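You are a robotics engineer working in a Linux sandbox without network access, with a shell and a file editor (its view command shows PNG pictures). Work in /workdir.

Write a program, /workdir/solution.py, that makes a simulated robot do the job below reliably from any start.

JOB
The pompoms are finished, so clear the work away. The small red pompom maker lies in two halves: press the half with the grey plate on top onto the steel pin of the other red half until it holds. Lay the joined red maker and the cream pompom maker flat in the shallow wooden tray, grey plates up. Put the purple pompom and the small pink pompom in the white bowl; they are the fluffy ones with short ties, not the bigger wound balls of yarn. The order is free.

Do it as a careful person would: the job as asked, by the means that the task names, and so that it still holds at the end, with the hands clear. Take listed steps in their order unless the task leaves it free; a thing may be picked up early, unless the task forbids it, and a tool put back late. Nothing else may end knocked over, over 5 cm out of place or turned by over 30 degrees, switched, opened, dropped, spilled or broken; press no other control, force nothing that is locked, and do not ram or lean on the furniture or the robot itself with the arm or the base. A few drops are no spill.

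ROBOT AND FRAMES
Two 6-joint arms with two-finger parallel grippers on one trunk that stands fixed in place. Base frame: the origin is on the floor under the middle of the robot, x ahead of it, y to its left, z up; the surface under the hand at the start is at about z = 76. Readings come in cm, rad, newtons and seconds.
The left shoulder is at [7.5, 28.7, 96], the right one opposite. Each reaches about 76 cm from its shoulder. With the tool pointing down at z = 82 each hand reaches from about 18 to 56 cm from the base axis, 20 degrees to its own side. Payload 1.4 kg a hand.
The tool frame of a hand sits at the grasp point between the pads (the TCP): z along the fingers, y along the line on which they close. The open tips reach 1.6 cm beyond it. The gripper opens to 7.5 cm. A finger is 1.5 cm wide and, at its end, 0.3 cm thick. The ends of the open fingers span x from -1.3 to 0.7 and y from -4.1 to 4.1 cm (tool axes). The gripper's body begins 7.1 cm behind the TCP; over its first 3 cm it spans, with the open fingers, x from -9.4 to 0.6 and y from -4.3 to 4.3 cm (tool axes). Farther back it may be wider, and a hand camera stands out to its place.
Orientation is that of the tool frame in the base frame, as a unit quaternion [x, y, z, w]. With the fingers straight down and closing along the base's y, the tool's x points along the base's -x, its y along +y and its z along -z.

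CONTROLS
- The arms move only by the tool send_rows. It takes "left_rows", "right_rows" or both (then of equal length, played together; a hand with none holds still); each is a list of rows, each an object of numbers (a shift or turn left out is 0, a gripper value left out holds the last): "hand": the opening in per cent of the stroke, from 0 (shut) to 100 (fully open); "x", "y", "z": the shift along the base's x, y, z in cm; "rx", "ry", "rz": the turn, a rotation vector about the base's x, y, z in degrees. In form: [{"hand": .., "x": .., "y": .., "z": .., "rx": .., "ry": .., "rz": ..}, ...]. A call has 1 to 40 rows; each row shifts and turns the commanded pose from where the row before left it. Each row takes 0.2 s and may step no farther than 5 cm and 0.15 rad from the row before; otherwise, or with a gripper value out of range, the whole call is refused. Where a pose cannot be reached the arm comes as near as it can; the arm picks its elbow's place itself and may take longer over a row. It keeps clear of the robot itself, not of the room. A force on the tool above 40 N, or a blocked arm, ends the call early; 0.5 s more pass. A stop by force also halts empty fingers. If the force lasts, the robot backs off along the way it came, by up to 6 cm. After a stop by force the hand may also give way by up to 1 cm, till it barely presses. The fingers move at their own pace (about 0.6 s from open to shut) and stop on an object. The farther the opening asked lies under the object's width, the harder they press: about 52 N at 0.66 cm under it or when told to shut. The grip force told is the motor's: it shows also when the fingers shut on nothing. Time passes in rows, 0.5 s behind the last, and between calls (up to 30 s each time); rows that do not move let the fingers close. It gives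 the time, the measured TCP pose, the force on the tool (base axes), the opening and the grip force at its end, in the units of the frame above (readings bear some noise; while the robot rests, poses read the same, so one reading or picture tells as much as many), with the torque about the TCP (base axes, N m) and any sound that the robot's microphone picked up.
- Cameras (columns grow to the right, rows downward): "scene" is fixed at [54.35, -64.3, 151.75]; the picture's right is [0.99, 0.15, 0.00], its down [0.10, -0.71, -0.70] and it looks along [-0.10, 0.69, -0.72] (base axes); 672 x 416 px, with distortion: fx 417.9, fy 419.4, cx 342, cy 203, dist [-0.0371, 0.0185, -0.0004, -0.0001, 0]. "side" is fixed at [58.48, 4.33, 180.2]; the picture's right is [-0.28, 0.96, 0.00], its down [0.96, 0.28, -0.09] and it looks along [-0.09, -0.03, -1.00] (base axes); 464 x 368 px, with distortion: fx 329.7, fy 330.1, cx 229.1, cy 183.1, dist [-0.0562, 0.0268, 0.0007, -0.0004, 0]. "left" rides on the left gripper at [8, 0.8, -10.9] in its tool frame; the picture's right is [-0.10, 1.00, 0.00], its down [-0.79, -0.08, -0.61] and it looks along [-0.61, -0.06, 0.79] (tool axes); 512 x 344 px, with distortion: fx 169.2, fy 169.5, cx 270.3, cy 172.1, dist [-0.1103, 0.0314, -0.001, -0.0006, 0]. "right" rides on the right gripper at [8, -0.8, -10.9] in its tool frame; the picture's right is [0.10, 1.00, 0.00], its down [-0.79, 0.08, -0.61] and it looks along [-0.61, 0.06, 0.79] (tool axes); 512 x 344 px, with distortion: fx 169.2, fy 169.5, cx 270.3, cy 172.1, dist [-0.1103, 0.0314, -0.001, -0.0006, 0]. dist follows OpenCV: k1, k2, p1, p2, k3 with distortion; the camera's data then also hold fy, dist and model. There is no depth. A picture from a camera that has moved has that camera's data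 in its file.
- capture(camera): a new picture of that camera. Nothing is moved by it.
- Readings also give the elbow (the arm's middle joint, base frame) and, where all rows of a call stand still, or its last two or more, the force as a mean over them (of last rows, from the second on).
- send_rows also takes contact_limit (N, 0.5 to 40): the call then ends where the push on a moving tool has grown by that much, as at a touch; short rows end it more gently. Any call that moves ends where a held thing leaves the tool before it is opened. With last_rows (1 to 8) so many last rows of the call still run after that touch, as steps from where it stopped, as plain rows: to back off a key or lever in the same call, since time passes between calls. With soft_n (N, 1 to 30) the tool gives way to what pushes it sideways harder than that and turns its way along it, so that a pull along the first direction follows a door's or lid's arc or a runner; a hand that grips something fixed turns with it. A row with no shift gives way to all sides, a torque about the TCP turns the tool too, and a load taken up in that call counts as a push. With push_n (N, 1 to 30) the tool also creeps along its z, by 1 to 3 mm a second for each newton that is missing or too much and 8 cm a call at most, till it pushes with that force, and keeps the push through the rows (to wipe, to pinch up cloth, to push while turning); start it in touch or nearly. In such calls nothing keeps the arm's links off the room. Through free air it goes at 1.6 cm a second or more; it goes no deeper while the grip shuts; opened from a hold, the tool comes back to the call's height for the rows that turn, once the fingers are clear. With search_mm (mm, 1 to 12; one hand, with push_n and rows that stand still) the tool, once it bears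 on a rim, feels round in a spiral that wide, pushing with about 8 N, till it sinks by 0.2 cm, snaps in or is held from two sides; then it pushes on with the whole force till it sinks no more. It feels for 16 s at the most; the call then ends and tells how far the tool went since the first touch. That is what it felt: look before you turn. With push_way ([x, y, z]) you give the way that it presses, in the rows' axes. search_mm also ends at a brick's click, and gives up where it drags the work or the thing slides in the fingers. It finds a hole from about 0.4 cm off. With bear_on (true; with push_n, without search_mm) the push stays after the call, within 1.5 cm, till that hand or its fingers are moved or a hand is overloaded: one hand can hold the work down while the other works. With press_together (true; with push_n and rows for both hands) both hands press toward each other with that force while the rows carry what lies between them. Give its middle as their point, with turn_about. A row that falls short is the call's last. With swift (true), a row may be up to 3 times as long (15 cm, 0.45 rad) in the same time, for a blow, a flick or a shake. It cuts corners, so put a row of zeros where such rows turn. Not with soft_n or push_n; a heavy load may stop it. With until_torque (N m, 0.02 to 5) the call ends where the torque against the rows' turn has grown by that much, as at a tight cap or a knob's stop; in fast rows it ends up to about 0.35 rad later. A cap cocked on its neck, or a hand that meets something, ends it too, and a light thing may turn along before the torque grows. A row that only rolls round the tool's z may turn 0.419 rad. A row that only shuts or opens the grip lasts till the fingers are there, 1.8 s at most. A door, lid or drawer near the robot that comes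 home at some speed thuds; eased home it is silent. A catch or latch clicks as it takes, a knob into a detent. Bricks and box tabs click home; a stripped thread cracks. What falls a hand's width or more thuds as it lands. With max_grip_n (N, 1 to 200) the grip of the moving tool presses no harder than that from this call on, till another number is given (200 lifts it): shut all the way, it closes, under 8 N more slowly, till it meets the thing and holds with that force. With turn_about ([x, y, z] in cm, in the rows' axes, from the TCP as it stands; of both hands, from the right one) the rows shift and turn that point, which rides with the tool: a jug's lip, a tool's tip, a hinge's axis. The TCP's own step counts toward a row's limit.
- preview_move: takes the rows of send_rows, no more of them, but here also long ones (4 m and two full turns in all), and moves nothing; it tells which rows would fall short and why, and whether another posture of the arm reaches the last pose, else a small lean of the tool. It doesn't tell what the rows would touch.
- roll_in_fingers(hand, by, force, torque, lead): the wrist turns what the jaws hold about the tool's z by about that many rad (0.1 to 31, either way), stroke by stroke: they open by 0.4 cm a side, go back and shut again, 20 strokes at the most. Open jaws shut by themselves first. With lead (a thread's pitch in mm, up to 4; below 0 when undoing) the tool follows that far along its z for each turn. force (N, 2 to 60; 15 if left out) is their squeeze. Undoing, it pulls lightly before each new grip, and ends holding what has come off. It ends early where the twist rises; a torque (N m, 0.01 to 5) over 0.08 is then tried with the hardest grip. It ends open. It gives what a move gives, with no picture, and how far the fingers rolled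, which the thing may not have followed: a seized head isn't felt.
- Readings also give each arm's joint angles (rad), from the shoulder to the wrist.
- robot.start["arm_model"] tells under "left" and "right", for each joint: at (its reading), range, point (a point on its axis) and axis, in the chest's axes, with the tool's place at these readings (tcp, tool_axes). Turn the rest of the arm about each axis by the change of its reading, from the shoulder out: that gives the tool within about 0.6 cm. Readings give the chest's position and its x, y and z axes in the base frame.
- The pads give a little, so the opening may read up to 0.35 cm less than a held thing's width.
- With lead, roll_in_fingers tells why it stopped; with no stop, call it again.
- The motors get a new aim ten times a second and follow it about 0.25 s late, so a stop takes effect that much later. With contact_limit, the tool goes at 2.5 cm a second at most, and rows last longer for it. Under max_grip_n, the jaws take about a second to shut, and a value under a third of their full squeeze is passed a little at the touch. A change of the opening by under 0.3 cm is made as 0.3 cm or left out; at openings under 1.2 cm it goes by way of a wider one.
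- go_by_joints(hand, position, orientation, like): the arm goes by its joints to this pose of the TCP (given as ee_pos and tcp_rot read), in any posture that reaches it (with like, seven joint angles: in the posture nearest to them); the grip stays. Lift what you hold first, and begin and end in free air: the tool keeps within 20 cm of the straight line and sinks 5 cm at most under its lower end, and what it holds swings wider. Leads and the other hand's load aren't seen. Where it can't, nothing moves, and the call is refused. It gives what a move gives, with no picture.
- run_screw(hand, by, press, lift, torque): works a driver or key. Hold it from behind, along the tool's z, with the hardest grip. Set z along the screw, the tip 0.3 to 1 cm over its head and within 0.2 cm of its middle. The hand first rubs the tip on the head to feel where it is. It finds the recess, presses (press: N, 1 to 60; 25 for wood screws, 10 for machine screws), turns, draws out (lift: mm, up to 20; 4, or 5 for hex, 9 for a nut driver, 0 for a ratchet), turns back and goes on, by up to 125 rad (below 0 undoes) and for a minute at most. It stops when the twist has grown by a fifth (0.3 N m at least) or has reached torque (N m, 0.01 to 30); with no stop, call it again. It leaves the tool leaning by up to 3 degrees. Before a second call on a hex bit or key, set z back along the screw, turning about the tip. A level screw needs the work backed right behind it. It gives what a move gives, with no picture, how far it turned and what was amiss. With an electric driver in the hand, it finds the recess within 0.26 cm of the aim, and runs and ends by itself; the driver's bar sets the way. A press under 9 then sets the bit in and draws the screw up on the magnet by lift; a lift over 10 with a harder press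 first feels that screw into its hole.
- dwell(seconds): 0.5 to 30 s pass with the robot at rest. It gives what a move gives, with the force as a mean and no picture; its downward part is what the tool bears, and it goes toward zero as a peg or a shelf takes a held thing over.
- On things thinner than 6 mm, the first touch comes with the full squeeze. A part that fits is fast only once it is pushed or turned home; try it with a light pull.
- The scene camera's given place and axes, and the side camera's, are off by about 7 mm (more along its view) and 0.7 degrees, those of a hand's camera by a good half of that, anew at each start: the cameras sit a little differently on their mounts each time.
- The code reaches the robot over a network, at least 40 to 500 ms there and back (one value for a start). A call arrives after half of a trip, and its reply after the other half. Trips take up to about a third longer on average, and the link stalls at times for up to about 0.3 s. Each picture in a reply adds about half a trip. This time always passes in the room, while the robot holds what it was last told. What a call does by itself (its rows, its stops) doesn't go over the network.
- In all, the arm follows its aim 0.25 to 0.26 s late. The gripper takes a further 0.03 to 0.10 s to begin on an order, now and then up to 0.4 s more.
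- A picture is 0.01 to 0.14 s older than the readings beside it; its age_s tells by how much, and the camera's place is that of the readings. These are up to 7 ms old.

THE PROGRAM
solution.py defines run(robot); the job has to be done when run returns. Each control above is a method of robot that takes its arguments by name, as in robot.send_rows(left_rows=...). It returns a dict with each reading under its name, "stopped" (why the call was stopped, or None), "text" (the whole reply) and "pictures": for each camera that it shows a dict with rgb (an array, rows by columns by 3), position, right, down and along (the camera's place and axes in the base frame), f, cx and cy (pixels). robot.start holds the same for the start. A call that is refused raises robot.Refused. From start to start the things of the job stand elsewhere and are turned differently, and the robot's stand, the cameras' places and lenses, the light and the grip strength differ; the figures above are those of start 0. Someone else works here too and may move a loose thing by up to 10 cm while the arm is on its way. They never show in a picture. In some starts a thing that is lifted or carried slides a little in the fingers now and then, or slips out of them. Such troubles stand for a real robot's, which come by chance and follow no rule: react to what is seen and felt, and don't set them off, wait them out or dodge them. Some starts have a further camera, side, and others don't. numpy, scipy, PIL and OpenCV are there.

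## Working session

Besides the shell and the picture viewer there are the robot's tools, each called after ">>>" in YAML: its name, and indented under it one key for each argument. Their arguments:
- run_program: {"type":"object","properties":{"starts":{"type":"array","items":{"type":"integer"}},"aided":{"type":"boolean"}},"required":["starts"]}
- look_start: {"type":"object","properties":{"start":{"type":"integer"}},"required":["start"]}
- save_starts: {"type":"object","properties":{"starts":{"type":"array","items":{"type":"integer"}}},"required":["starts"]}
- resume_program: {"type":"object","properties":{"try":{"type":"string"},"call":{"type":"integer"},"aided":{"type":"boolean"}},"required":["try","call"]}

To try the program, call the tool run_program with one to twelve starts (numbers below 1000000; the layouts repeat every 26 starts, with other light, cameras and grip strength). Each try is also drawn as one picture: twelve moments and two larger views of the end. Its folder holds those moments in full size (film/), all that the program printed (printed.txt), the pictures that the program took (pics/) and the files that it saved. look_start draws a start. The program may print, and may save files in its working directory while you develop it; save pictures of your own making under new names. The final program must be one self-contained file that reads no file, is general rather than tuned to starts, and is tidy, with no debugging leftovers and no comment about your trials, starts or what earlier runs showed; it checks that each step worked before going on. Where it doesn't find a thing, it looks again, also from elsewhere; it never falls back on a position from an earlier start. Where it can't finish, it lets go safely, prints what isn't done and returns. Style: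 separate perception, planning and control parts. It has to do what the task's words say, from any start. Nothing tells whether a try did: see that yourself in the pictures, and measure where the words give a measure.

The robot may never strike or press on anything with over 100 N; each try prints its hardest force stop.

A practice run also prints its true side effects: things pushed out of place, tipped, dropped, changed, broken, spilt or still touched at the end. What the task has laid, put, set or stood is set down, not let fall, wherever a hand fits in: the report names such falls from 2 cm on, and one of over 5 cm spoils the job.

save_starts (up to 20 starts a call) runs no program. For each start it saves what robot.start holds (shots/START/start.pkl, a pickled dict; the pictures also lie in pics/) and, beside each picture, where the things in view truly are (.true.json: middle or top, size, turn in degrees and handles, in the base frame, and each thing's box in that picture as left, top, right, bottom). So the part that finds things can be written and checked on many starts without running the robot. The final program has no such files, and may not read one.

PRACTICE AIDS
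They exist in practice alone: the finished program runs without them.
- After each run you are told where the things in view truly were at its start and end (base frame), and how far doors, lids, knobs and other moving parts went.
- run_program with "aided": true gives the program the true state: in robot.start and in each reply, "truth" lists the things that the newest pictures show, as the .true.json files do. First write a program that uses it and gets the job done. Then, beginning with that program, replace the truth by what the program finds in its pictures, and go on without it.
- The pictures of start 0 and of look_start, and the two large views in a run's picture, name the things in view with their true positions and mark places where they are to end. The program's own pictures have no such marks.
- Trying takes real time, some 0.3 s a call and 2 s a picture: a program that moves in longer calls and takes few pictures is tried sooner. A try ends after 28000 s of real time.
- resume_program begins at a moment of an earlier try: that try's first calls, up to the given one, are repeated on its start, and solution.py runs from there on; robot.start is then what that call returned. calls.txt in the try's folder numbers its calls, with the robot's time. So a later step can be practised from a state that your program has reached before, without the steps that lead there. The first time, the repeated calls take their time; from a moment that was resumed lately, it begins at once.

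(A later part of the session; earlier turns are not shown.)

View /workdir/v/sc0.png

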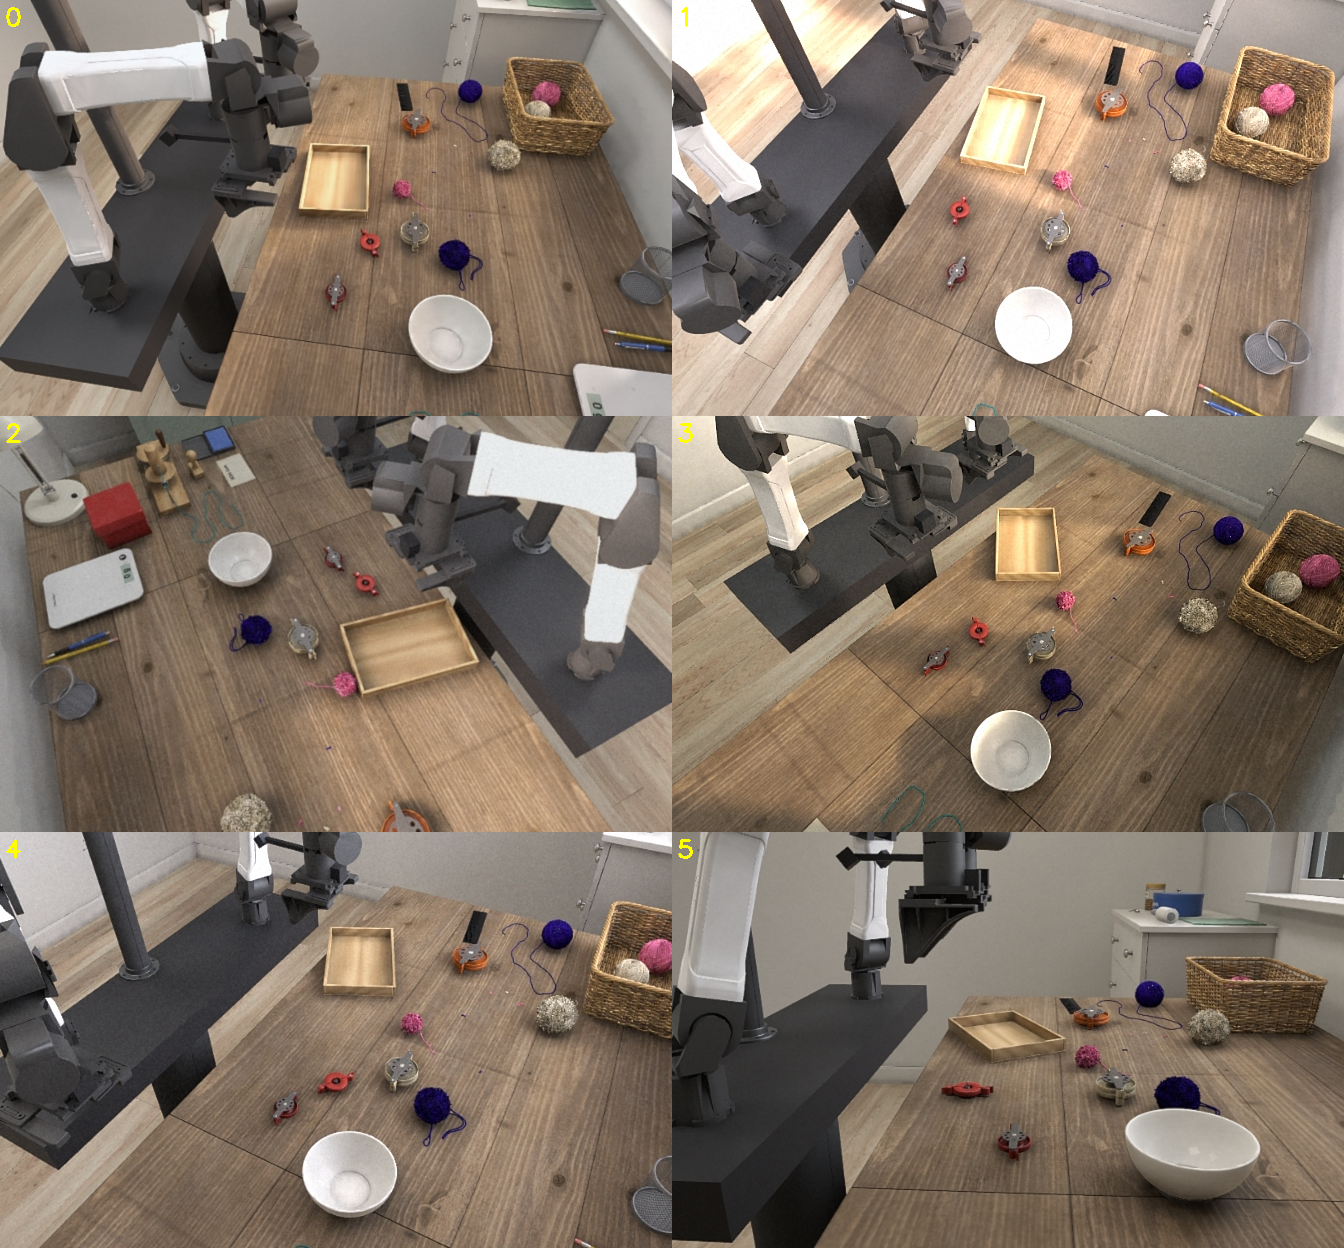

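```bash
cd /workdir; cat > truth.py <<'E'
import json,pickle,glob,numpy as np
def things(s):
    out={}
    L=[]
    for f in glob.glob(f'/workdir/shots/{s}/pics/*.true.json'):
        for t in json.load(open(f))['things']:
            t=dict(t); t.pop('box',None)
            if t not in L: L.append(t)
    return L
def parse(L):
    o={}
    for t in L:
        n=t['name']
        if n=='pompom maker' and t['size'][0]<8: o['pin']=t
        elif n=='pompom maker': o['creamlow']=t
        elif n=='pompom maker half' and t['size'][0]<8: o['half']=t
        elif n=='pompom maker half': o['cream']=t
        elif n=='wooden tray' and 'centre' in t: o['tray']=t
        elif n=='bowl': o['bowl']=t
        elif n=='pompom':
            c=np.array(t['corners']); 
            o['purple' if np.linalg.norm(c[0]-c[2])>5.6 or t['top_z']-t['centre'][2]>2.6 else 'pink']=t
    return o
if __name__=='__main__':
    names=set()
    for s in range(40):
        L=things(s); o=parse(L)
        names|={t['name'] for t in L}
        print(s,' '.join(f"{k}:{o[k].get('centre',o[k].get('top'))}{o[k].get('yaw','')}" if k in o else k+':-' for k in ['pin','half','cream','tray','bowl','purple','pink']))
    print(names)
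E
python3 truth.py
```

```text
0 pin:[51.8, -3.1, 76.8]114.0 half:[46.0, -17.0, 76.8]-90.0 cream:[62.0, 1.0, 78.5]-90.0 tray:[41.0, 17.2, 77.5]95.0 bowl:[68.4, -25.9, 76.8]67.0 purple:[70.9, -5.2, 78.6] pink:[58.3, 15.0, 78.0]
1 pin:[39.1, -7.9, 76.8]98.0 half:[46.0, -22.0, 76.8]-90.0 cream:- tray:[38.1, 19.8, 77.5]-79.0 bowl:[66.3, -27.4, 76.8]-7.0 purple:[70.9, -10.2, 78.6] pink:[58.3, 10.0, 78.0]
2 pin:[32.4, -11.5, 76.8]-81.0 half:[36.0, -22.0, 76.8]-90.0 cream:[52.0, -4.0, 78.5]-90.0 tray:[32.1, 7.7, 77.5]-10.0 bowl:[57.4, -28.2, 76.8]143.0 purple:[60.9, -10.2, 78.6] pink:[48.3, 10.0, 78.0]
3 pin:[43.0, -10.3, 76.8]144.0 half:[41.0, -22.0, 76.8]-90.0 cream:[57.0, -4.0, 78.5]-90.0 tray:[32.8, 19.9, 77.5]-49.0 bowl:[68.4, -27.8, 76.8]179.0 purple:[65.9, -10.2, 78.6] pink:[53.3, 10.0, 78.0]
4 pin:[46.6, -2.3, 76.8]54.0 half:[41.0, -12.0, 76.8]-90.0 cream:[57.0, 6.0, 78.5]-90.0 tray:[32.1, 37.0, 77.5]116.0 bowl:[60.0, -22.1, 76.8]24.0 purple:[65.9, -0.2, 78.6] pink:[53.3, 20.0, 78.0]
5 pin:[32.2, -0.2, 76.8]178.0 half:[41.0, -17.0, 76.8]-90.0 cream:[57.0, 1.0, 78.5]-90.0 tray:[35.9, 30.8, 77.5]-62.0 bowl:[62.0, -26.3, 76.8]116.0 purple:[65.9, -5.2, 78.6] pink:[53.3, 15.0, 78.0]
6 pin:[36.1, -0.2, 76.8]121.0 half:[46.0, -17.0, 76.8]-90.0 cream:[62.0, 1.0, 78.5]-90.0 tray:[41.3, 24.5, 77.5]156.0 bowl:[63.8, -27.1, 76.8]-73.0 purple:[70.9, -5.2, 78.6] pink:[58.3, 15.0, 78.0]
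7 pin:[51.0, -17.0, 76.8]7.0 half:[41.0, -22.0, 76.8]-90.0 cream:[57.0, -4.0, 78.5]-90.0 tray:[33.9, 25.7, 77.5]-46.0 bowl:[58.9, -32.2, 76.8]99.0 purple:[65.9, -10.2, 78.6] pink:[53.3, 10.0, 78.0]
8 pin:[41.5, -2.2, 76.8]-22.0 half:[46.0, -22.0, 76.8]-90.0 cream:[62.0, -4.0, 78.5]-90.0 tray:[42.0, 18.1, 77.5]-171.0 bowl:[66.4, -27.3, 76.8]103.0 purple:[70.9, -10.2, 78.6] pink:[58.3, 10.0, 78.0]
9 pin:[52.8, 4.7, 76.8]95.0 half:[46.0, -22.0, 76.8]-90.0 cream:[62.0, -4.0, 78.5]-90.0 tray:[39.4, 25.9, 77.5]-127.0 bowl:[72.1, -28.6, 76.8]-34.0 purple:[70.9, -10.2, 78.6] pink:[58.3, 10.0, 78.0]
10 pin:[53.1, -10.5, 76.8]178.0 half:[41.0, -17.0, 76.8]-90.0 cream:[57.0, 1.0, 78.5]-90.0 tray:[34.1, 21.5, 77.5]41.0 bowl:[67.9, -23.7, 76.8]-26.0 purple:[65.9, -5.2, 78.6] pink:[53.3, 15.0, 78.0]
11 pin:[38.3, -10.1, 76.8]74.0 half:[46.0, -17.0, 76.8]-90.0 cream:[62.0, 1.0, 78.5]-90.0 tray:[41.1, 34.6, 77.5]75.0 bowl:[65.8, -23.9, 76.8]-84.0 purple:[70.9, -5.2, 78.6] pink:[58.3, 15.0, 78.0]
12 pin:[37.2, -10.0, 76.8]32.0 half:[46.0, -22.0, 76.8]-90.0 cream:[62.0, -4.0, 78.5]-90.0 tray:[39.0, 24.6, 77.5]155.0 bowl:[68.0, -31.3, 76.8]-121.0 purple:[70.9, -10.2, 78.6] pink:[58.3, 10.0, 78.0]
13 pin:[37.6, -3.6, 76.8]134.0 half:[46.0, -17.0, 76.8]-90.0 cream:[62.0, 1.0, 78.5]-90.0 tray:[37.8, 13.5, 77.5]11.0 bowl:[59.0, -19.0, 76.8]100.0 purple:[70.9, -5.2, 78.6] pink:[58.3, 15.0, 78.0]
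14 pin:[41.9, -1.2, 76.8]133.0 half:[41.0, -17.0, 76.8]-90.0 cream:[57.0, 1.0, 78.5]-90.0 tray:[36.8, 31.7, 77.5]175.0 bowl:[59.3, -23.4, 76.8]-42.0 purple:[65.9, -5.2, 78.6] pink:[53.3, 15.0, 78.0]
15 pin:[41.5, -7.8, 76.8]174.0 half:[41.0, -17.0, 76.8]-90.0 cream:[57.0, 1.0, 78.5]-90.0 tray:[33.2, 28.8, 77.5]-83.0 bowl:[58.7, -25.2, 76.8]-11.0 purple:[65.9, -5.2, 78.6] pink:[53.3, 15.0, 78.0]
16 pin:[36.1, -6.7, 76.8]151.0 half:[41.0, -17.0, 76.8]-90.0 cream:[57.0, 1.0, 78.5]-90.0 tray:[34.8, 28.5, 77.5]-80.0 bowl:[56.5, -29.2, 76.8]-1.0 purple:[65.9, -5.2, 78.6] pink:[53.3, 15.0, 78.0]
17 pin:[27.9, 3.1, 76.8]-139.0 half:[36.0, -12.0, 76.8]-90.0 cream:[52.0, 6.0, 78.5]-90.0 tray:[33.1, 31.8, 77.5]-102.0 bowl:[60.2, -19.7, 76.8]-34.0 purple:[60.9, -0.2, 78.6] pink:[48.3, 20.0, 78.0]
18 pin:[35.6, -1.6, 76.8]-160.0 half:[46.0, -17.0, 76.8]-90.0 cream:[62.0, 1.0, 78.5]-90.0 tray:[38.9, 27.4, 77.5]42.0 bowl:[70.4, -21.7, 76.8]83.0 purple:[70.9, -5.2, 78.6] pink:[58.3, 15.0, 78.0]
19 pin:[34.8, -6.7, 76.8]138.0 half:[41.0, -17.0, 76.8]-90.0 cream:[57.0, 1.0, 78.5]-90.0 tray:[32.8, 25.9, 77.5]-102.0 bowl:[66.0, -25.7, 76.8]149.0 purple:[65.9, -5.2, 78.6] pink:[53.3, 15.0, 78.0]
20 pin:[45.4, -0.5, 76.8]25.0 half:[41.0, -22.0, 76.8]-90.0 cream:[57.0, -4.0, 78.5]-90.0 tray:[32.9, 20.8, 77.5]117.0 bowl:[56.3, -33.0, 76.8]169.0 purple:[65.9, -10.2, 78.6] pink:[53.3, 10.0, 78.0]
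21 pin:[52.2, -11.7, 76.8]95.0 half:[41.0, -17.0, 76.8]-90.0 cream:[57.0, 1.0, 78.5]-90.0 tray:[34.3, 31.9, 77.5]68.0 bowl:[60.4, -26.4, 76.8]87.0 purple:[65.9, -5.2, 78.6] pink:[53.3, 15.0, 78.0]
22 pin:[44.3, -14.5, 76.8]67.0 half:[36.0, -22.0, 76.8]-90.0 cream:[52.0, -4.0, 78.5]-90.0 tray:[29.3, 15.5, 77.5]77.0 bowl:[55.8, -30.4, 76.8]-86.0 purple:[60.9, -10.2, 78.6] pink:[48.3, 10.0, 78.0]
23 pin:[42.9, -10.0, 76.8]-166.0 half:[41.0, -22.0, 76.8]-90.0 cream:[57.0, -4.0, 78.5]-90.0 tray:[33.9, 20.0, 77.5]-153.0 bowl:[69.4, -28.5, 76.8]-104.0 purple:[65.9, -10.2, 78.6] pink:[53.3, 10.0, 78.0]
24 pin:[32.1, -3.6, 76.8]135.0 half:[41.0, -17.0, 76.8]-90.0 cream:[57.0, 1.0, 78.5]-90.0 tray:[33.5, 19.1, 77.5]74.0 bowl:[68.1, -24.6, 76.8]-2.0 purple:[65.9, -5.2, 78.6] pink:[53.3, 15.0, 78.0]
25 pin:[30.3, 5.3, 76.8]-73.0 half:[41.0, -12.0, 76.8]-90.0 cream:[57.0, 6.0, 78.5]-90.0 tray:[34.8, 28.5, 77.5]-49.0 bowl:[51.3, -9.0, 76.8]91.0 purple:[65.9, -0.2, 78.6] pink:[53.3, 20.0, 78.0]
26 pin:[51.8, -3.1, 76.8]114.0 half:[46.0, -17.0, 76.8]-90.0 cream:[62.0, 1.0, 78.5]-90.0 tray:[41.0, 17.2, 77.5]95.0 bowl:[68.4, -25.9, 76.8]67.0 purple:[70.9, -5.2, 78.6] pink:[58.3, 15.0, 78.0]
27 pin:[39.1, -7.9, 76.8]98.0 half:[46.0, -22.0, 76.8]-90.0 cream:[62.0, -4.0, 78.5]-90.0 tray:[38.1, 19.8, 77.5]-79.0 bowl:[66.3, -27.4, 76.8]-7.0 purple:[70.9, -10.2, 78.6] pink:[58.3, 10.0, 78.0]
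28 pin:[32.4, -11.5, 76.8]-81.0 half:[36.0, -22.0, 76.8]-90.0 cream:[52.0, -4.0, 78.5]-90.0 tray:[32.1, 7.7, 77.5]-10.0 bowl:[57.4, -28.2, 76.8]143.0 purple:[60.9, -10.2, 78.6] pink:[48.3, 10.0, 78.0]
29 pin:[43.0, -10.3, 76.8]144.0 half:[41.0, -22.0, 76.8]-90.0 cream:[57.0, -4.0, 78.5]-90.0 tray:[32.8, 19.9, 77.5]-49.0 bowl:[68.4, -27.8, 76.8]179.0 purple:[65.9, -10.2, 78.6] pink:[53.3, 10.0, 78.0]
30 pin:[46.6, -2.3, 76.8]54.0 half:[41.0, -12.0, 76.8]-90.0 cream:[57.0, 6.0, 78.5]-90.0 tray:[32.1, 37.0, 77.5]116.0 bowl:[60.0, -22.1, 76.8]24.0 purple:[65.9, -0.2, 78.6] pink:[53.3, 20.0, 78.0]
31 pin:[32.2, -0.2, 76.8]178.0 half:[41.0, -17.0, 76.8]-90.0 cream:[57.0, 1.0, 78.5]-90.0 tray:[35.9, 30.8, 77.5]-62.0 bowl:[62.0, -26.3, 76.8]116.0 purple:[65.9, -5.2, 78.6] pink:[53.3, 15.0, 78.0]
32 pin:[36.1, -0.2, 76.8]121.0 half:[46.0, -17.0, 76.8]-90.0 cream:[62.0, 1.0, 78.5]-90.0 tray:[41.3, 24.5, 77.5]156.0 bowl:[63.8, -27.1, 76.8]-73.0 purple:[70.9, -5.2, 78.6] pink:[58.3, 15.0, 78.0]
33 pin:[51.0, -17.0, 76.8]7.0 half:[41.0, -22.0, 76.8]-90.0 cream:[57.0, -4.0, 78.5]-90.0 tray:[33.9, 25.7, 77.5]-46.0 bowl:[58.9, -32.2, 76.8]99.0 purple:[65.9, -10.2, 78.6] pink:[53.3, 10.0, 78.0]
34 pin:[41.5, -2.2, 76.8]-22.0 half:[46.0, -22.0, 76.8]-90.0 cream:[62.0, -4.0, 78.5]-90.0 tray:[42.0, 18.1, 77.5]-171.0 bowl:[66.4, -27.3, 76.8]103.0 purple:[70.9, -10.2, 78.6] pink:[58.3, 10.0, 78.0]
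35 pin:[52.8, 4.7, 76.8]95.0 half:[46.0, -22.0, 76.8]-90.0 cream:[61.5, 40.5, 78.5]-98.0 tray:[39.4, 25.9, 77.5]-127.0 bowl:[72.1, -28.6, 76.8]-34.0 purple:[70.9, -10.2, 78.6] pink:[58.3, 10.0, 78.0]
36 pin:[53.1, -10.5, 76.8]178.0 half:[41.0, -17.0, 76.8]-90.0 cream:[57.0, 1.0, 78.5]-90.0 tray:[34.1, 21.5, 77.5]41.0 bowl:[67.9, -23.7, 76.8]-26.0 purple:[65.9, -5.2, 78.6] pink:[53.3, 15.0, 78.0]
37 pin:[38.3, -10.1, 76.8]74.0 half:[46.0, -17.0, 76.8]-90.0 cream:[62.0, 1.0, 78.5]-90.0 tray:[41.1, 34.6, 77.5]75.0 bowl:[65.8, -23.9, 76.8]-84.0 purple:[70.9, -5.2, 78.6] pink:[58.3, 15.0, 78.0]
38 pin:[37.2, -10.0, 76.8]32.0 half:[46.0, -22.0, 76.8]-90.0 cream:[62.0, -4.0, 78.5]-90.0 tray:[39.0, 24.6, 77.5]155.0 bowl:[68.0, -31.3, 76.8]-121.0 purple:[70.9, -10.2, 78.6] pink:[58.3, 10.0, 78.0]
39 pin:[37.6, -3.6, 76.8]134.0 half:[46.0, -17.0, 76.8]-90.0 cream:[62.0, 1.0, 78.5]-90.0 tray:[37.8, 13.5, 77.5]11.0 bowl:[59.0, -19.0, 76.8]100.0 purple:[70.9, -5.2, 78.6] pink:[58.3, 15.0, 78.0]
{'cream second lower arch', 'pompom maker half', 'red first upper arch', 'cream first lower arch', 'bowl', 'red second lower arch', 'orange first upper arch', 'cream first upper arch', 'wooden tray', 'orange first lower arch', 'comb', 'pompom tie', 'red first lower arch', 'index card', 'cream second upper arch', 'pompom maker', 'pompom', 'red second upper arch', 'cereal bowl'}
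```

View /workdir/v/sc1.png

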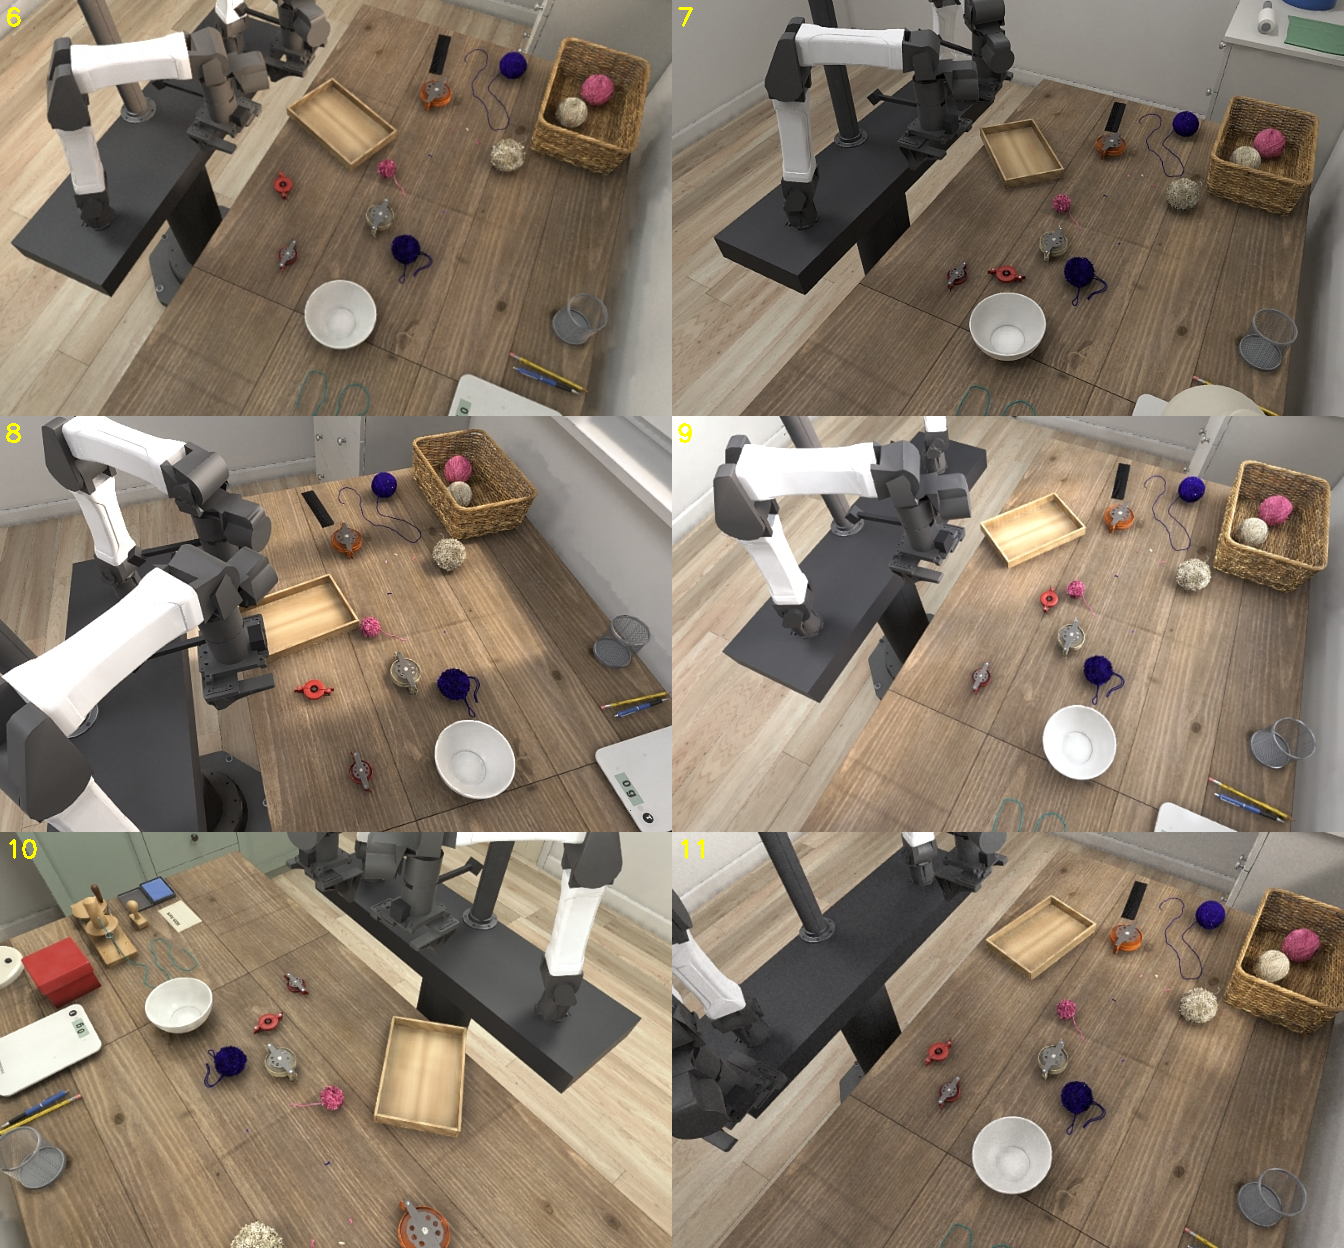

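View /workdir/v/sc2.png

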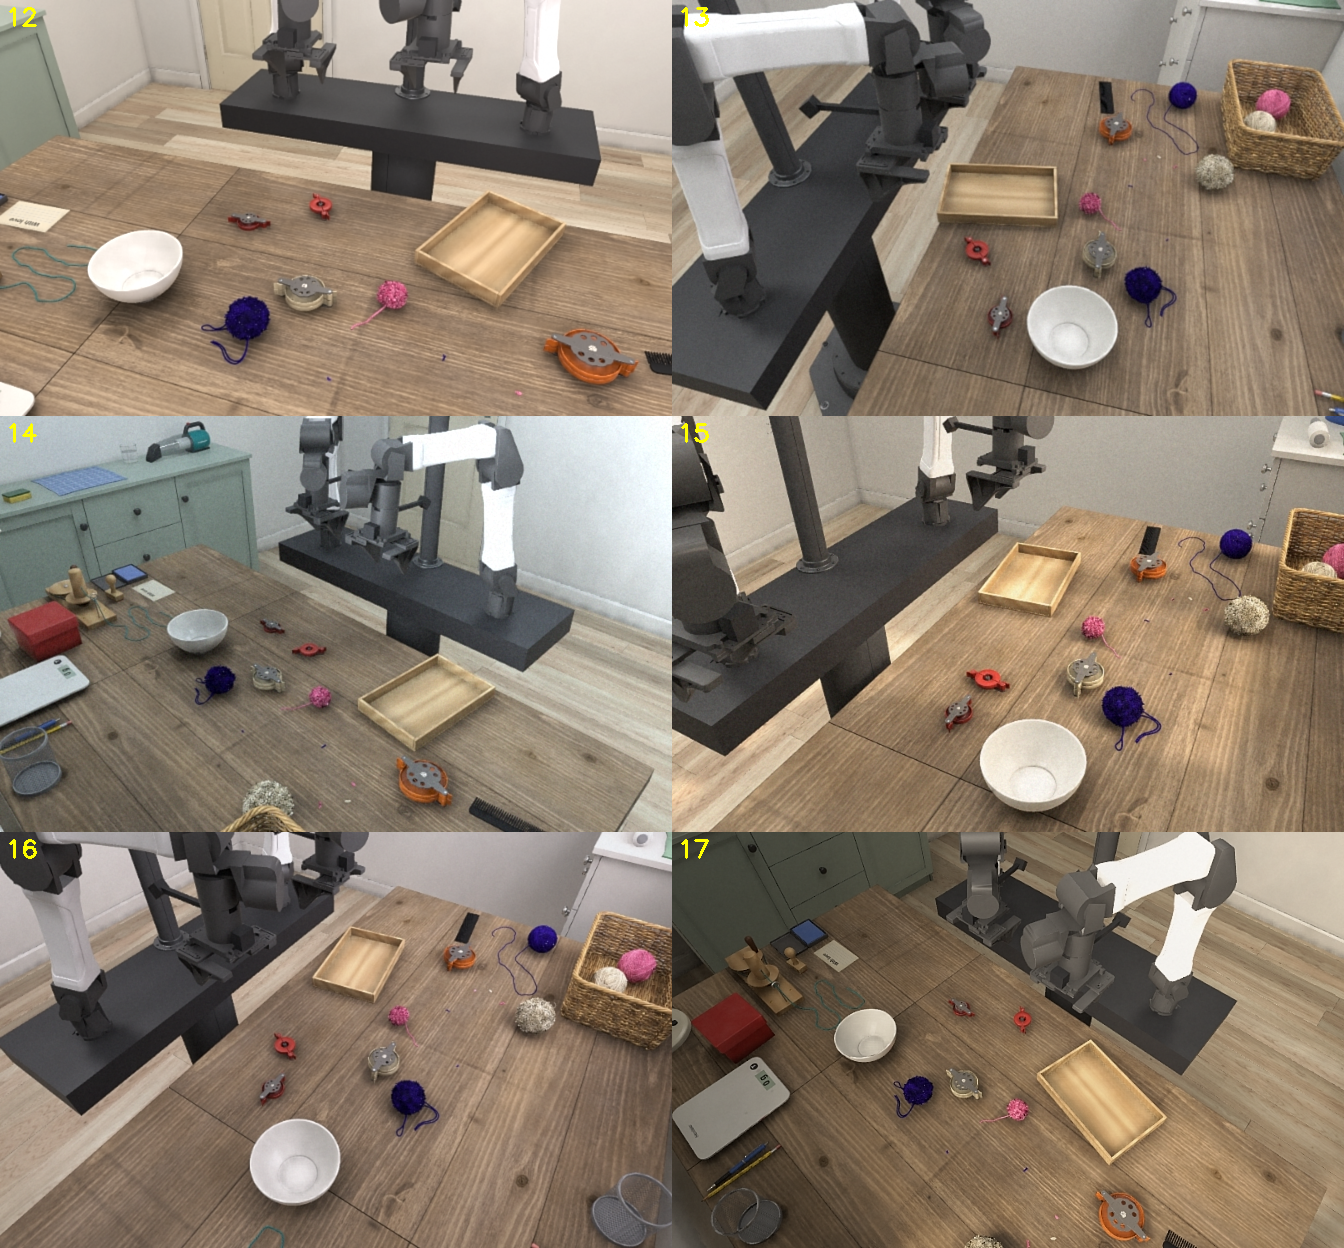

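```bash
cd /workdir; mkdir -p dev; cat > dev/base.py <<'E'
import numpy as np, cv2, pickle, time
from scipy.spatial.transform import Rotation as Rot

def unit(v):
    v=np.asarray(v,float); return v/np.linalg.norm(v)

def tool_rot(azim, lean=0.0, roll=0.0):
    """fingers lean outward by lean toward azim; roll about tool z"""
    down=np.diag([-1.,1.,-1.])
    return Rot.from_euler('z',azim).as_matrix()@Rot.from_euler('y',-lean).as_matrix()@down@Rot.from_euler('z',roll).as_matrix()

class Kin:
    def __init__(s,start,side):
        m=start['arm_model'][side]
        A=np.array(start['chest axes']).T; c=np.array(start['chest position'])
        s.idx=[0,1,3,4,5,6]
        s.q0=np.array(m['at'])[s.idx]; s.rng=np.array(m['range'])[s.idx]
        s.pt=(np.array(m['point'])[s.idx])@A.T+c
        s.ax=np.array([unit(a) for a in np.array(m['axis'])[s.idx]])@A.T
        s.tcp=A@np.array(m['tcp'])+c
        s.R=Rot.from_matrix(A@np.array(m['tool_axes']).T).as_matrix()
    def fk(s,q,jac=False):
        R=np.eye(3); t=np.zeros(3); P=[];W=[]
        for p,a,d in zip(s.pt,s.ax,q-s.q0):
            P.append(R@p+t); W.append(R@a)
            Rj=cv2.Rodrigues(a*d)[0]
            t=t+R@(p-Rj@p); R=R@Rj
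        pos=R@s.tcp+t
        if not jac: return pos,R@s.R
        P=np.array(P);W=np.array(W)
        return pos,R@s.R,np.vstack([np.cross(W,pos-P).T,W.T]),P
    def ik(s,pos,R,q=None):
        q=s.q0.copy() if q is None else q.copy()
        for i in range(60):
            p,Rc,J,_=s.fk(q,True)
            e=np.r_[pos-p,20*cv2.Rodrigues(R@Rc.T)[0].ravel()]
            if np.linalg.norm(e)<0.01: return q,0.0
            J[3:]*=20
            dq=np.linalg.solve(J.T@J+0.5*np.eye(6),J.T@e)
            dq*=min(1,0.4/np.abs(dq).max())
            q=np.clip(q+dq,s.rng[:,0],s.rng[:,1])
        return q,np.linalg.norm(e)

class Arm:
    def __init__(s,robot,side):
        s.robot=robot; s.side=side; s.r=robot.start; s.kin=Kin(robot.start,side)
        s.cp,s.cR=s.pose()
    def pose(s):
        return np.array(s.r[s.side+'_ee_pos']),Rot.from_quat(s.r[s.side+'_tcp_rot']).as_matrix()
    def q(s): return np.array(s.r[s.side+'_joint angles'])[s.kin.idx]
    def send(s,rows,**kw):
        s.r=s.robot.send_rows(**{s.side+'_rows':rows},**kw)
        return s.r
    def rows(s,p,R,hand=None,step=4.0,turn=0.14,hold=0):
        d=np.asarray(p,float)-s.cp; w=Rot.from_matrix(R@s.cR.T).as_rotvec()
        n=int(max(1,np.ceil(np.linalg.norm(d)/step),np.ceil(np.linalg.norm(w)/turn)))
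        row=dict(zip(['x','y','z','rx','ry','rz'],map(float,np.r_[d/n,np.degrees(w)/n])))
        if hand is not None: row['hand']=hand
        return [dict(row) for _ in range(n)]+[{'x':0.0} for _ in range(hold)]
    def go(s,p,R=None,hand=None,step=4.0,turn=0.14,hold=0,**kw):
        R=s.cR if R is None else R
        rows=s.rows(p,R,hand,step,turn,hold)
        for i in range(0,len(rows),40): s.send(rows[i:i+40],**kw)
        s.cp,s.cR=np.array(p,float),R
        mp,mR=s.pose()
        print(s.side,'cmd',s.cp.round(2),'err',(mp-s.cp).round(2),np.degrees(Rot.from_matrix(mR@R.T).as_rotvec()).round(2),'F',s.r[s.side+'_contact_force'],'w',s.r[s.side+'_grip_width'],'stop',s.r['stopped'],'t',s.r['time_s'],list(s.r.get('pictures',{})))
        return s.r

def parse(L):
    o={}
    for t in L:
        n=t['name']
        if n=='pompom maker' and t['size'][0]<8: o['pin']=t
        elif n=='pompom maker half' and t['size'][0]<8: o['half']=t
        elif n=='pompom maker half' and t['size'][0]<10.5: o['cream']=t
        elif n=='wooden tray' and 'centre' in t: o['tray']=t
        elif n=='bowl': o['bowl']=t
        elif n=='pompom':
            c=np.array(t['corners'])
            o['purple' if np.linalg.norm(c[0]-c[2])>5.6 else 'pink']=t
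    return o
E
cat > dev/e1.py <<'E'

def run(robot):
    print(type(robot.start['truth']), str(robot.start['truth'])[:300])
    T=robot.start['truth']
    if isinstance(T,dict): T=sum([v['things'] if isinstance(v,dict) else v for v in T.values()],[])
    o=parse(T)
    a=Arm(robot,'right'); log=[]
    def snap(tag):
        r=robot.capture(camera='right'); log.append((tag,r,a.r)); 
    pin=np.array(o['pin']['centre']); half=np.array(o['half']['centre'])
    r=a.go([35,-17,92],tool_rot(0.0)); print(r['text']); print(r.keys())
    snap('over')
    a.send([{'x':0.0}]); print(a.pose()[0]); a.send([{'x':0.0}]); print(a.pose()[0])
    a.go(half+[0,0,8],tool_rot(0.0)); snap('half8')
    a.go(half+[0,0,8],tool_rot(np.pi/2)); snap('half8r')
    a.go(half+[0,0,3],tool_rot(np.pi/2)); snap('half3r')
    a.go(half+[0,0,8],tool_rot(np.pi/2))
    a.go(pin+[0,0,8],tool_rot(np.pi/2)); snap('pin8')
    a.go(pin+[0,0,3.5],tool_rot(np.pi/2)); snap('pin3')
    a.go(pin+[0,0,8],tool_rot(0.4))
    a.go(pin+[4,1.7,4],tool_rot(0.4,0.35)); snap('pinside')
    a.go(pin+[6,2.5,4],tool_rot(0.4,0.7)); snap('pinside2')
    a.go(pin+[6,2.5,12],tool_rot(0.4,0.7))
    print(log[-1][1]['text'])
    pickle.dump(log,open('log.pkl','wb'))
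E
cat dev/base.py dev/e1.py > solution.py
```

```text
(no output)
```

>>> run_program:
  starts: [1]
  aided: true

```text
start 1: the program ran to its end; ended at 28 s after 21 calls; force stops 0; side effects: none; picture: runs/003_start1/film.png
truly, at the start (base frame, cm): pompom maker middle [39.1, -7.9, 76.8], turned 98.0 degrees; wooden tray top [38.1, 19.8, 76.3], turned -79.0 degrees; pompom middle [70.9, -10.2, 78.6]; bowl top [66.3, -27.4, 76.8], turned -7.0 degrees; pompom middle [58.3, 10.0, 78.0]; wooden tray middle [38.1, 19.8, 77.5], turned -79.0 degrees; red second lower arch middle [38.5, -8.3, 77.1], turned to 0.0 degrees (shut 0.0, open 180.0); red first lower arch middle [39.7, -7.5, 77.1], turned to 0.0 degrees (shut 0.0, open 180.0); red first upper arch middle [45.3, -22.4, 76.5], turned to 0.0 degrees (shut 0.0, open 180.0); pompom maker half middle [46.0, -22.0, 76.8], turned -90.0 degrees; red second upper arch middle [46.7, -21.7, 76.5], turned to 0.0 degrees (shut 0.0, open 180.0)
truly, at the end (base frame, cm): red pompom maker pin middle [39.1, -7.9, 78.1], turned to -0.0 degrees (shut 0.0, open 360.0); pompom maker middle [39.1, -7.9, 76.8], turned 98.0 degrees; wooden tray top [38.1, 19.8, 76.3], turned -79.0 degrees; pompom maker middle [62.0, -4.0, 76.8], turned -90.0 degrees; pompom middle [70.9, -10.2, 78.6]; bowl top [66.3, -27.4, 76.8], turned -7.0 degrees; pompom middle [58.3, 10.0, 78.0]; red first lower arch middle [39.7, -7.5, 77.1], turned to 0.0 degrees (shut 0.0, open 180.0); red second lower arch middle [38.5, -8.3, 77.1], turned to 0.0 degrees (shut 0.0, open 180.0); cream first upper arch middle [60.9, -4.3, 78.1], turned to 0.0 degrees (shut 0.0, open 180.0); pompom maker half middle [62.0, -4.0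, 78.5], turned -90.0 degrees; cream first lower arch middle [60.9, -4.3, 77.2], turned to 0.0 degrees (shut 0.0, open 180.0); pompom maker half middle [46.0, -22.0, 76.8], turned -90.0 degrees; red second upper arch middle [46.7, -21.7, 76.5], turned to 0.0 degrees (shut 0.0, open 180.0); red first upper arch middle [45.3, -22.4, 76.5], turned to 0.0 degrees (shut 0.0, open 180.0); cream second upper arch middle [63.1, -3.7, 78.1], turned to 0.0 degrees (shut 0.0, open 180.0)
truly, parts that move: red second lower arch turns from 0 (shut) to 180 (open) degrees: 0 at the start, 0 to 0 on the way, 0 at the end; red first lower arch turns from 0 (shut) to 180 (open) degrees: 0 at the start, 0 to 0 on the way, 0 at the end; red first upper arch turns from 0 (shut) to 180 (open) degrees: 0 at the start, 0 to 0 on the way, 0 at the end; red second upper arch turns from 0 (shut) to 180 (open) degrees: 0 at the start, 0 to 0 on the way, 0 at the end; cream first upper arch turns from 0 (shut) to 180 (open) degrees: 0 at the start, 0 to 0 on the way, 0 at the end; cream first lower arch turns from 0 (shut) to 180 (open) degrees: 0 at the start, 0 to 0 on the way, 0 at the end; cream second upper arch turns from 0 (shut) to 180 (open) degrees: 0 at the start, 0 to 0 on the way, 0 at the end; cream second lower arch turns from 0 (shut) to 180 (open) degrees: 0 at the start, 0 to 0 on the way, 0 at the end
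[0.23 0.23 0.11] F [-5.8, -3.1, -2.0] w 7.5 stop None t 2.6 []
time_s: 2.6
left_ee_pos: [25.25, 10.09, 101.94]
left_tcp_rot: [0.002, 1.0, -0.004, -0.002]
left_contact_force: [0.2, -0.1, -0.7]
left_torque: [0.04, -0.05, -0.02]
left_grip_width: 7.5
left_grip_force: 0.0
left_joint angles: [0.695, 0.148, 0.0, 1.51, 1.48, 1.562, 0.691]
left_elbow: [10.52, 26.21, 122.09]
right_ee_pos: [34.74, -17.13, 92.11]
right_tcp_rot: [-0.001, 1.0, 0.002, -0.002]
right_contact_force: [-5.8, -3.1, -2.0]
right_torque: [0.06, -0.04, 0.03]
right_grip_width: 7.5
right_grip_force: 0.1
right_joint angles: [0.368, 0.34, 0.0, 1.662, 1.141, 1.566, 0.367]
right_elbow: [16.1, -26.11, 120.91]
right joints allow a turn about the tool's z of: [1.745, -2.443]
chest position: [-0.02, -0.0, 96.0]
chest axes: [[1.0, 0.0, 0.0], [0.0, 1.0, 0.0], [0.0, 0.0, 1.0]]
dict_keys(['stopped', 'text', 'time_s', 'left_ee_pos', 'left_tcp_rot', 'left_contact_force', 'left_torque', 'left_grip_width', 'left_grip_force', 'left_joint angles', 'left_elbow', 'right_ee_pos', 'right_tcp_rot', 'right_contact_force', 'right_torque', 'right_grip_width', 'right_grip_force', 'right_joint angles', 'right_elbow', "right joints allow a turn about the tool's z of", 'chest position', 'chest axes', 'truth', 'pictures'])
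[ 34.77 -17.12  92.12]
[ 34.78 -17.11  92.12]
right cmd [ 46.  -22.   84.8] err [-0.21  0.12  0.24] [ 0.23 -0.46 -0.23] F [-10.9, -1.9, -0.2] w 7.5 stop None t 7.1 []
right cmd [ 46.  -22.   84.8] err [-0.1  -0.11 -0.54] [-0.24  0.89 -0.65] F [6.3, 1.8, -1.3] w 7.5 stop None t 10.9 []
right cmd [ 46.  -22.   79.8] err [-0.07 -0.18  0.33] [ 0.16 -0.49 -0.49] F [3.7, 1.3, 1.6] w 7.5 stop None t 13.0 []
right cmd [ 46.  -22.   84.8] err [-0.28 -0.15 -0.63] [-0.24  0.57 -0.4 ] F [6.5, 0.8, -2.2] w 7.5 stop None t 15.1 []
right cmd [39.1 -7.9 84.8] err [-0.29 -0.13 -0.27] [ 0.73 -0.57  0.  ] F [-4.5, -3.8, -0.2] w 7.5 stop None t 16.8 []
right cmd [39.1 -7.9 80.3] err [-0.19  0.12  0.4 ] [ 0.81 -0.49  0.  ] F [0.0, -0.1, 2.5] w 7.5 stop None t 18.7 []
right cmd [39.1 -7.9 84.8] err [-0.28 -0.01 -0.49] [-0.38  0.74  0.4 ] F [-2.0, -2.1, -1.6] w 7.5 stop None t 21.9 []
right cmd [43.1 -6.2 80.8] err [-0.21 -0.09 -0.56] [-0.43  0.83 -0.24] F [-0.9, 0.0, -0.8] w 7.5 stop None t 23.4 []
right cmd [45.1 -5.4 80.8] err [-0.06 -0.09 -0.55] [-0.22  0.98 -0.33] F [5.1, 2.6, -2.5] w 7.5 stop None t 25.6 []
right cmd [45.1 -5.4 88.8] err [-0.24  0.07 -0.67] [-0.2   0.83  0.04] F [2.0, 0.8, -2.9] w 7.5 stop None t 27.7 []
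taken
```

```bash
cd /workdir; ls -R runs/003_start1 | head -50; head -c 1500 runs/003_start1/printed.txt; cat runs/003_start1/calls.txt | head -8; cat > dev/mont.py <<'E'
import cv2,sys,numpy as np,pickle
def mont(ims,cols,out,labels=None):
    h=max(i.shape[0] for i in ims); w=max(i.shape[1] for i in ims)
    rows=(len(ims)+cols-1)//cols
    M=np.zeros((rows*h,cols*w,3),np.uint8)
    for k,i in enumerate(ims):
        i=i.copy()
        if i.ndim==2: i=cv2.cvtColor(i,cv2.COLOR_GRAY2BGR)
        if labels: cv2.putText(i,str(labels[k]),(3,16),0,0.55,(0,255,255),2)
        M[k//cols*h:k//cols*h+i.shape[0],k%cols*w:k%cols*w+i.shape[1]]=i
    cv2.imwrite(out,M)
E
python3 -c "
import sys; sys.path.insert(0,'dev')
from mont import *
L=pickle.load(open('runs/003_start1/log.pkl','rb'))
mont([l[1]['pictures']['right']['rgb'][...,::-1] for l in L],3,'v/a.png',[l[0] for l in L])
for l in L:
    print(l[0],[t for t in l[1]['truth'] if 'pin' in t['name']])
"
```

```text
runs/003_start1:
calls.txt
film
film.png
log.pkl
pics
printed.txt
solution.py

runs/003_start1/film:
00_0s.png
01_5s.png
02_5s.png
03_11s.png
04_11s.png
05_17s.png
06_17s.png
07_22s.png
08_22s.png
09_28s.png
10_28s.png
11_28s.png

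runs/003_start1/pics:
000_left.json
000_left.png
000_right.json
000_right.png
000_scene.json
000_scene.png
000_side.json
000_side.png
002_right.json
002_right.png
007_right.json
007_right.png
010_right.json
010_right.png
012_right.json
012_right.png
016_right.json
016_right.png
018_right.json
018_right.png
022_right.json
022_right.png
024_right.json
024_right.png
<class 'list'> [{'name': 'pompom maker', 'centre': [39.1, -7.9, 76.8], 'size': [7.6, 3.3, 1.6], 'yaw': 98.0, 'tilt': 0, 'foot_top_z': [76.0, 77.6]}, {'name': 'wooden tray', 'top': [38.1, 19.8, 76.3], 'size': [24.4, 15.4], 'yaw': -79.0}, {'name': 'pompom', 'centre': [70.9, -10.2, 78.6], 'corners': [[73.9, -9.3, 78.
right cmd [ 35. -17.  92.] err [-0.26 -0.13  0.11] [0.23 0.23 0.11] F [-5.8, -3.1, -2.0] w 7.5 stop None t 2.6 []
time_s: 2.6
left_ee_pos: [25.25, 10.09, 101.94]
left_tcp_rot: [0.002, 1.0, -0.004, -0.002]
left_contact_force: [0.2, -0.1, -0.7]
left_torque: [0.04, -0.05, -0.02]
left_grip_width: 7.5
left_grip_force: 0.0
left_joint angles: [0.695, 0.148, 0.0, 1.51, 1.48, 1.562, 0.691]
left_elbow: [10.52, 26.21, 122.09]
right_ee_pos: [34.74, -17.13, 92.11]
right_tcp_rot: [-0.001, 1.0, 0.002, -0.002]
right_contact_force: [-5.8, -3.1, -2.0]
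right_torque: [0.06, -0.04, 0.03]
right_grip_width: 7.5
right_grip_force: 0.1
right_joint angles: [0.368, 0.34, 0.0, 1.662, 1.141, 1.566, 0.367]
right_elbow: [16.1, -26.11, 120.91]
right joints allow a turn about the tool's z of: [1.745, -2.443]
chest position: [-0.02, -0.0, 96.0]
chest axes: [[1.0, 0.0, 0.0], [0.0, 1.0, 0.0], [0.0, 0.0, 1.0]]
dict_keys(['stopped', 'text', 'time_s', 'left_ee_pos', 'left_tcp_rot', 'left_contact_force', 'left_torque', 'left_grip_width', 'left_grip_force', 'left_joint angles', 'left_elbow', 'right_ee_pos', 'right_tcp_rot', 'right_contact_force', 'right_torque', 'right_grip_width', 'right_grip_force', 'righ1 2.6 s send_rows
2 2.9 s capture
3 4.2 s send_rows
4 5.3 s send_rows
5 7.1 s send_rows
6 7.5 s capture
7 10.9 s send_rows
8 11.4 s capture
over []
half8 []
half8r []
half3r []
pin8 []
pin3 []
pinside [{'name': 'red pompom maker pin', 'centre': [39.1, -7.9, 78.1], 'moves': 'turns', 'axis': [0.0, 0.0, 1.0], 'pivot': [39.1, -7.9, 76.0], 'now': -0.0, 'shut_open': [0.0, 360.0]}]
pinside2 [{'name': 'red pompom maker pin', 'centre': [39.1, -7.9, 78.1], 'moves': 'turns', 'axis': [0.0, 0.0, 1.0], 'pivot': [39.1, -7.9, 76.0], 'now': -0.0, 'shut_open': [0.0, 360.0]}]
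```

View /workdir/v/a.png

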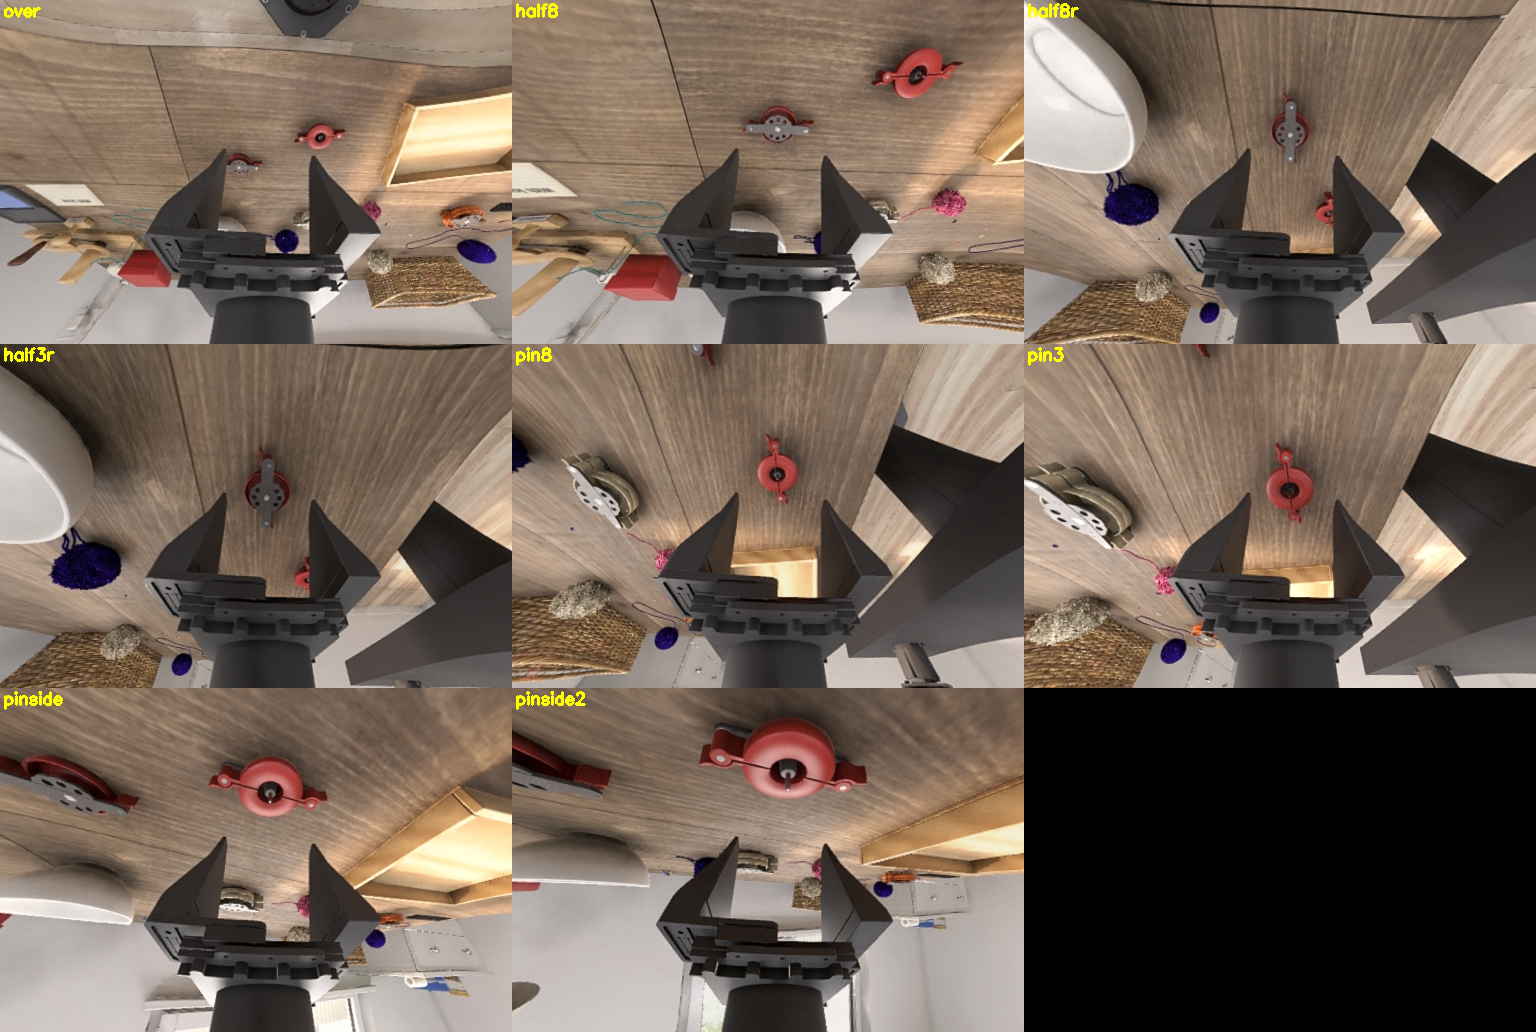

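```bash
cd /workdir; python3 -c "
import sys; sys.path.insert(0,'dev')
from mont import *
L={l[0]:l[1]['pictures']['right']['rgb'][...,::-1] for l in pickle.load(open('runs/003_start1/log.pkl','rb'))}
def z(k,x0,y0,x1,y1,f): return cv2.resize(L[k][y0:y1,x0:x1][::-1,::-1],None,fx=f,fy=f,interpolation=cv2.INTER_CUBIC)
mont([z('pinside2',180,15,365,125,4),z('pinside',0,50,148,138,5),z('half3r',200,95,330,187,5),z('pin3',0,110,148,210,5)],2,'v/a.png')
"
```

```text
(no output)
```

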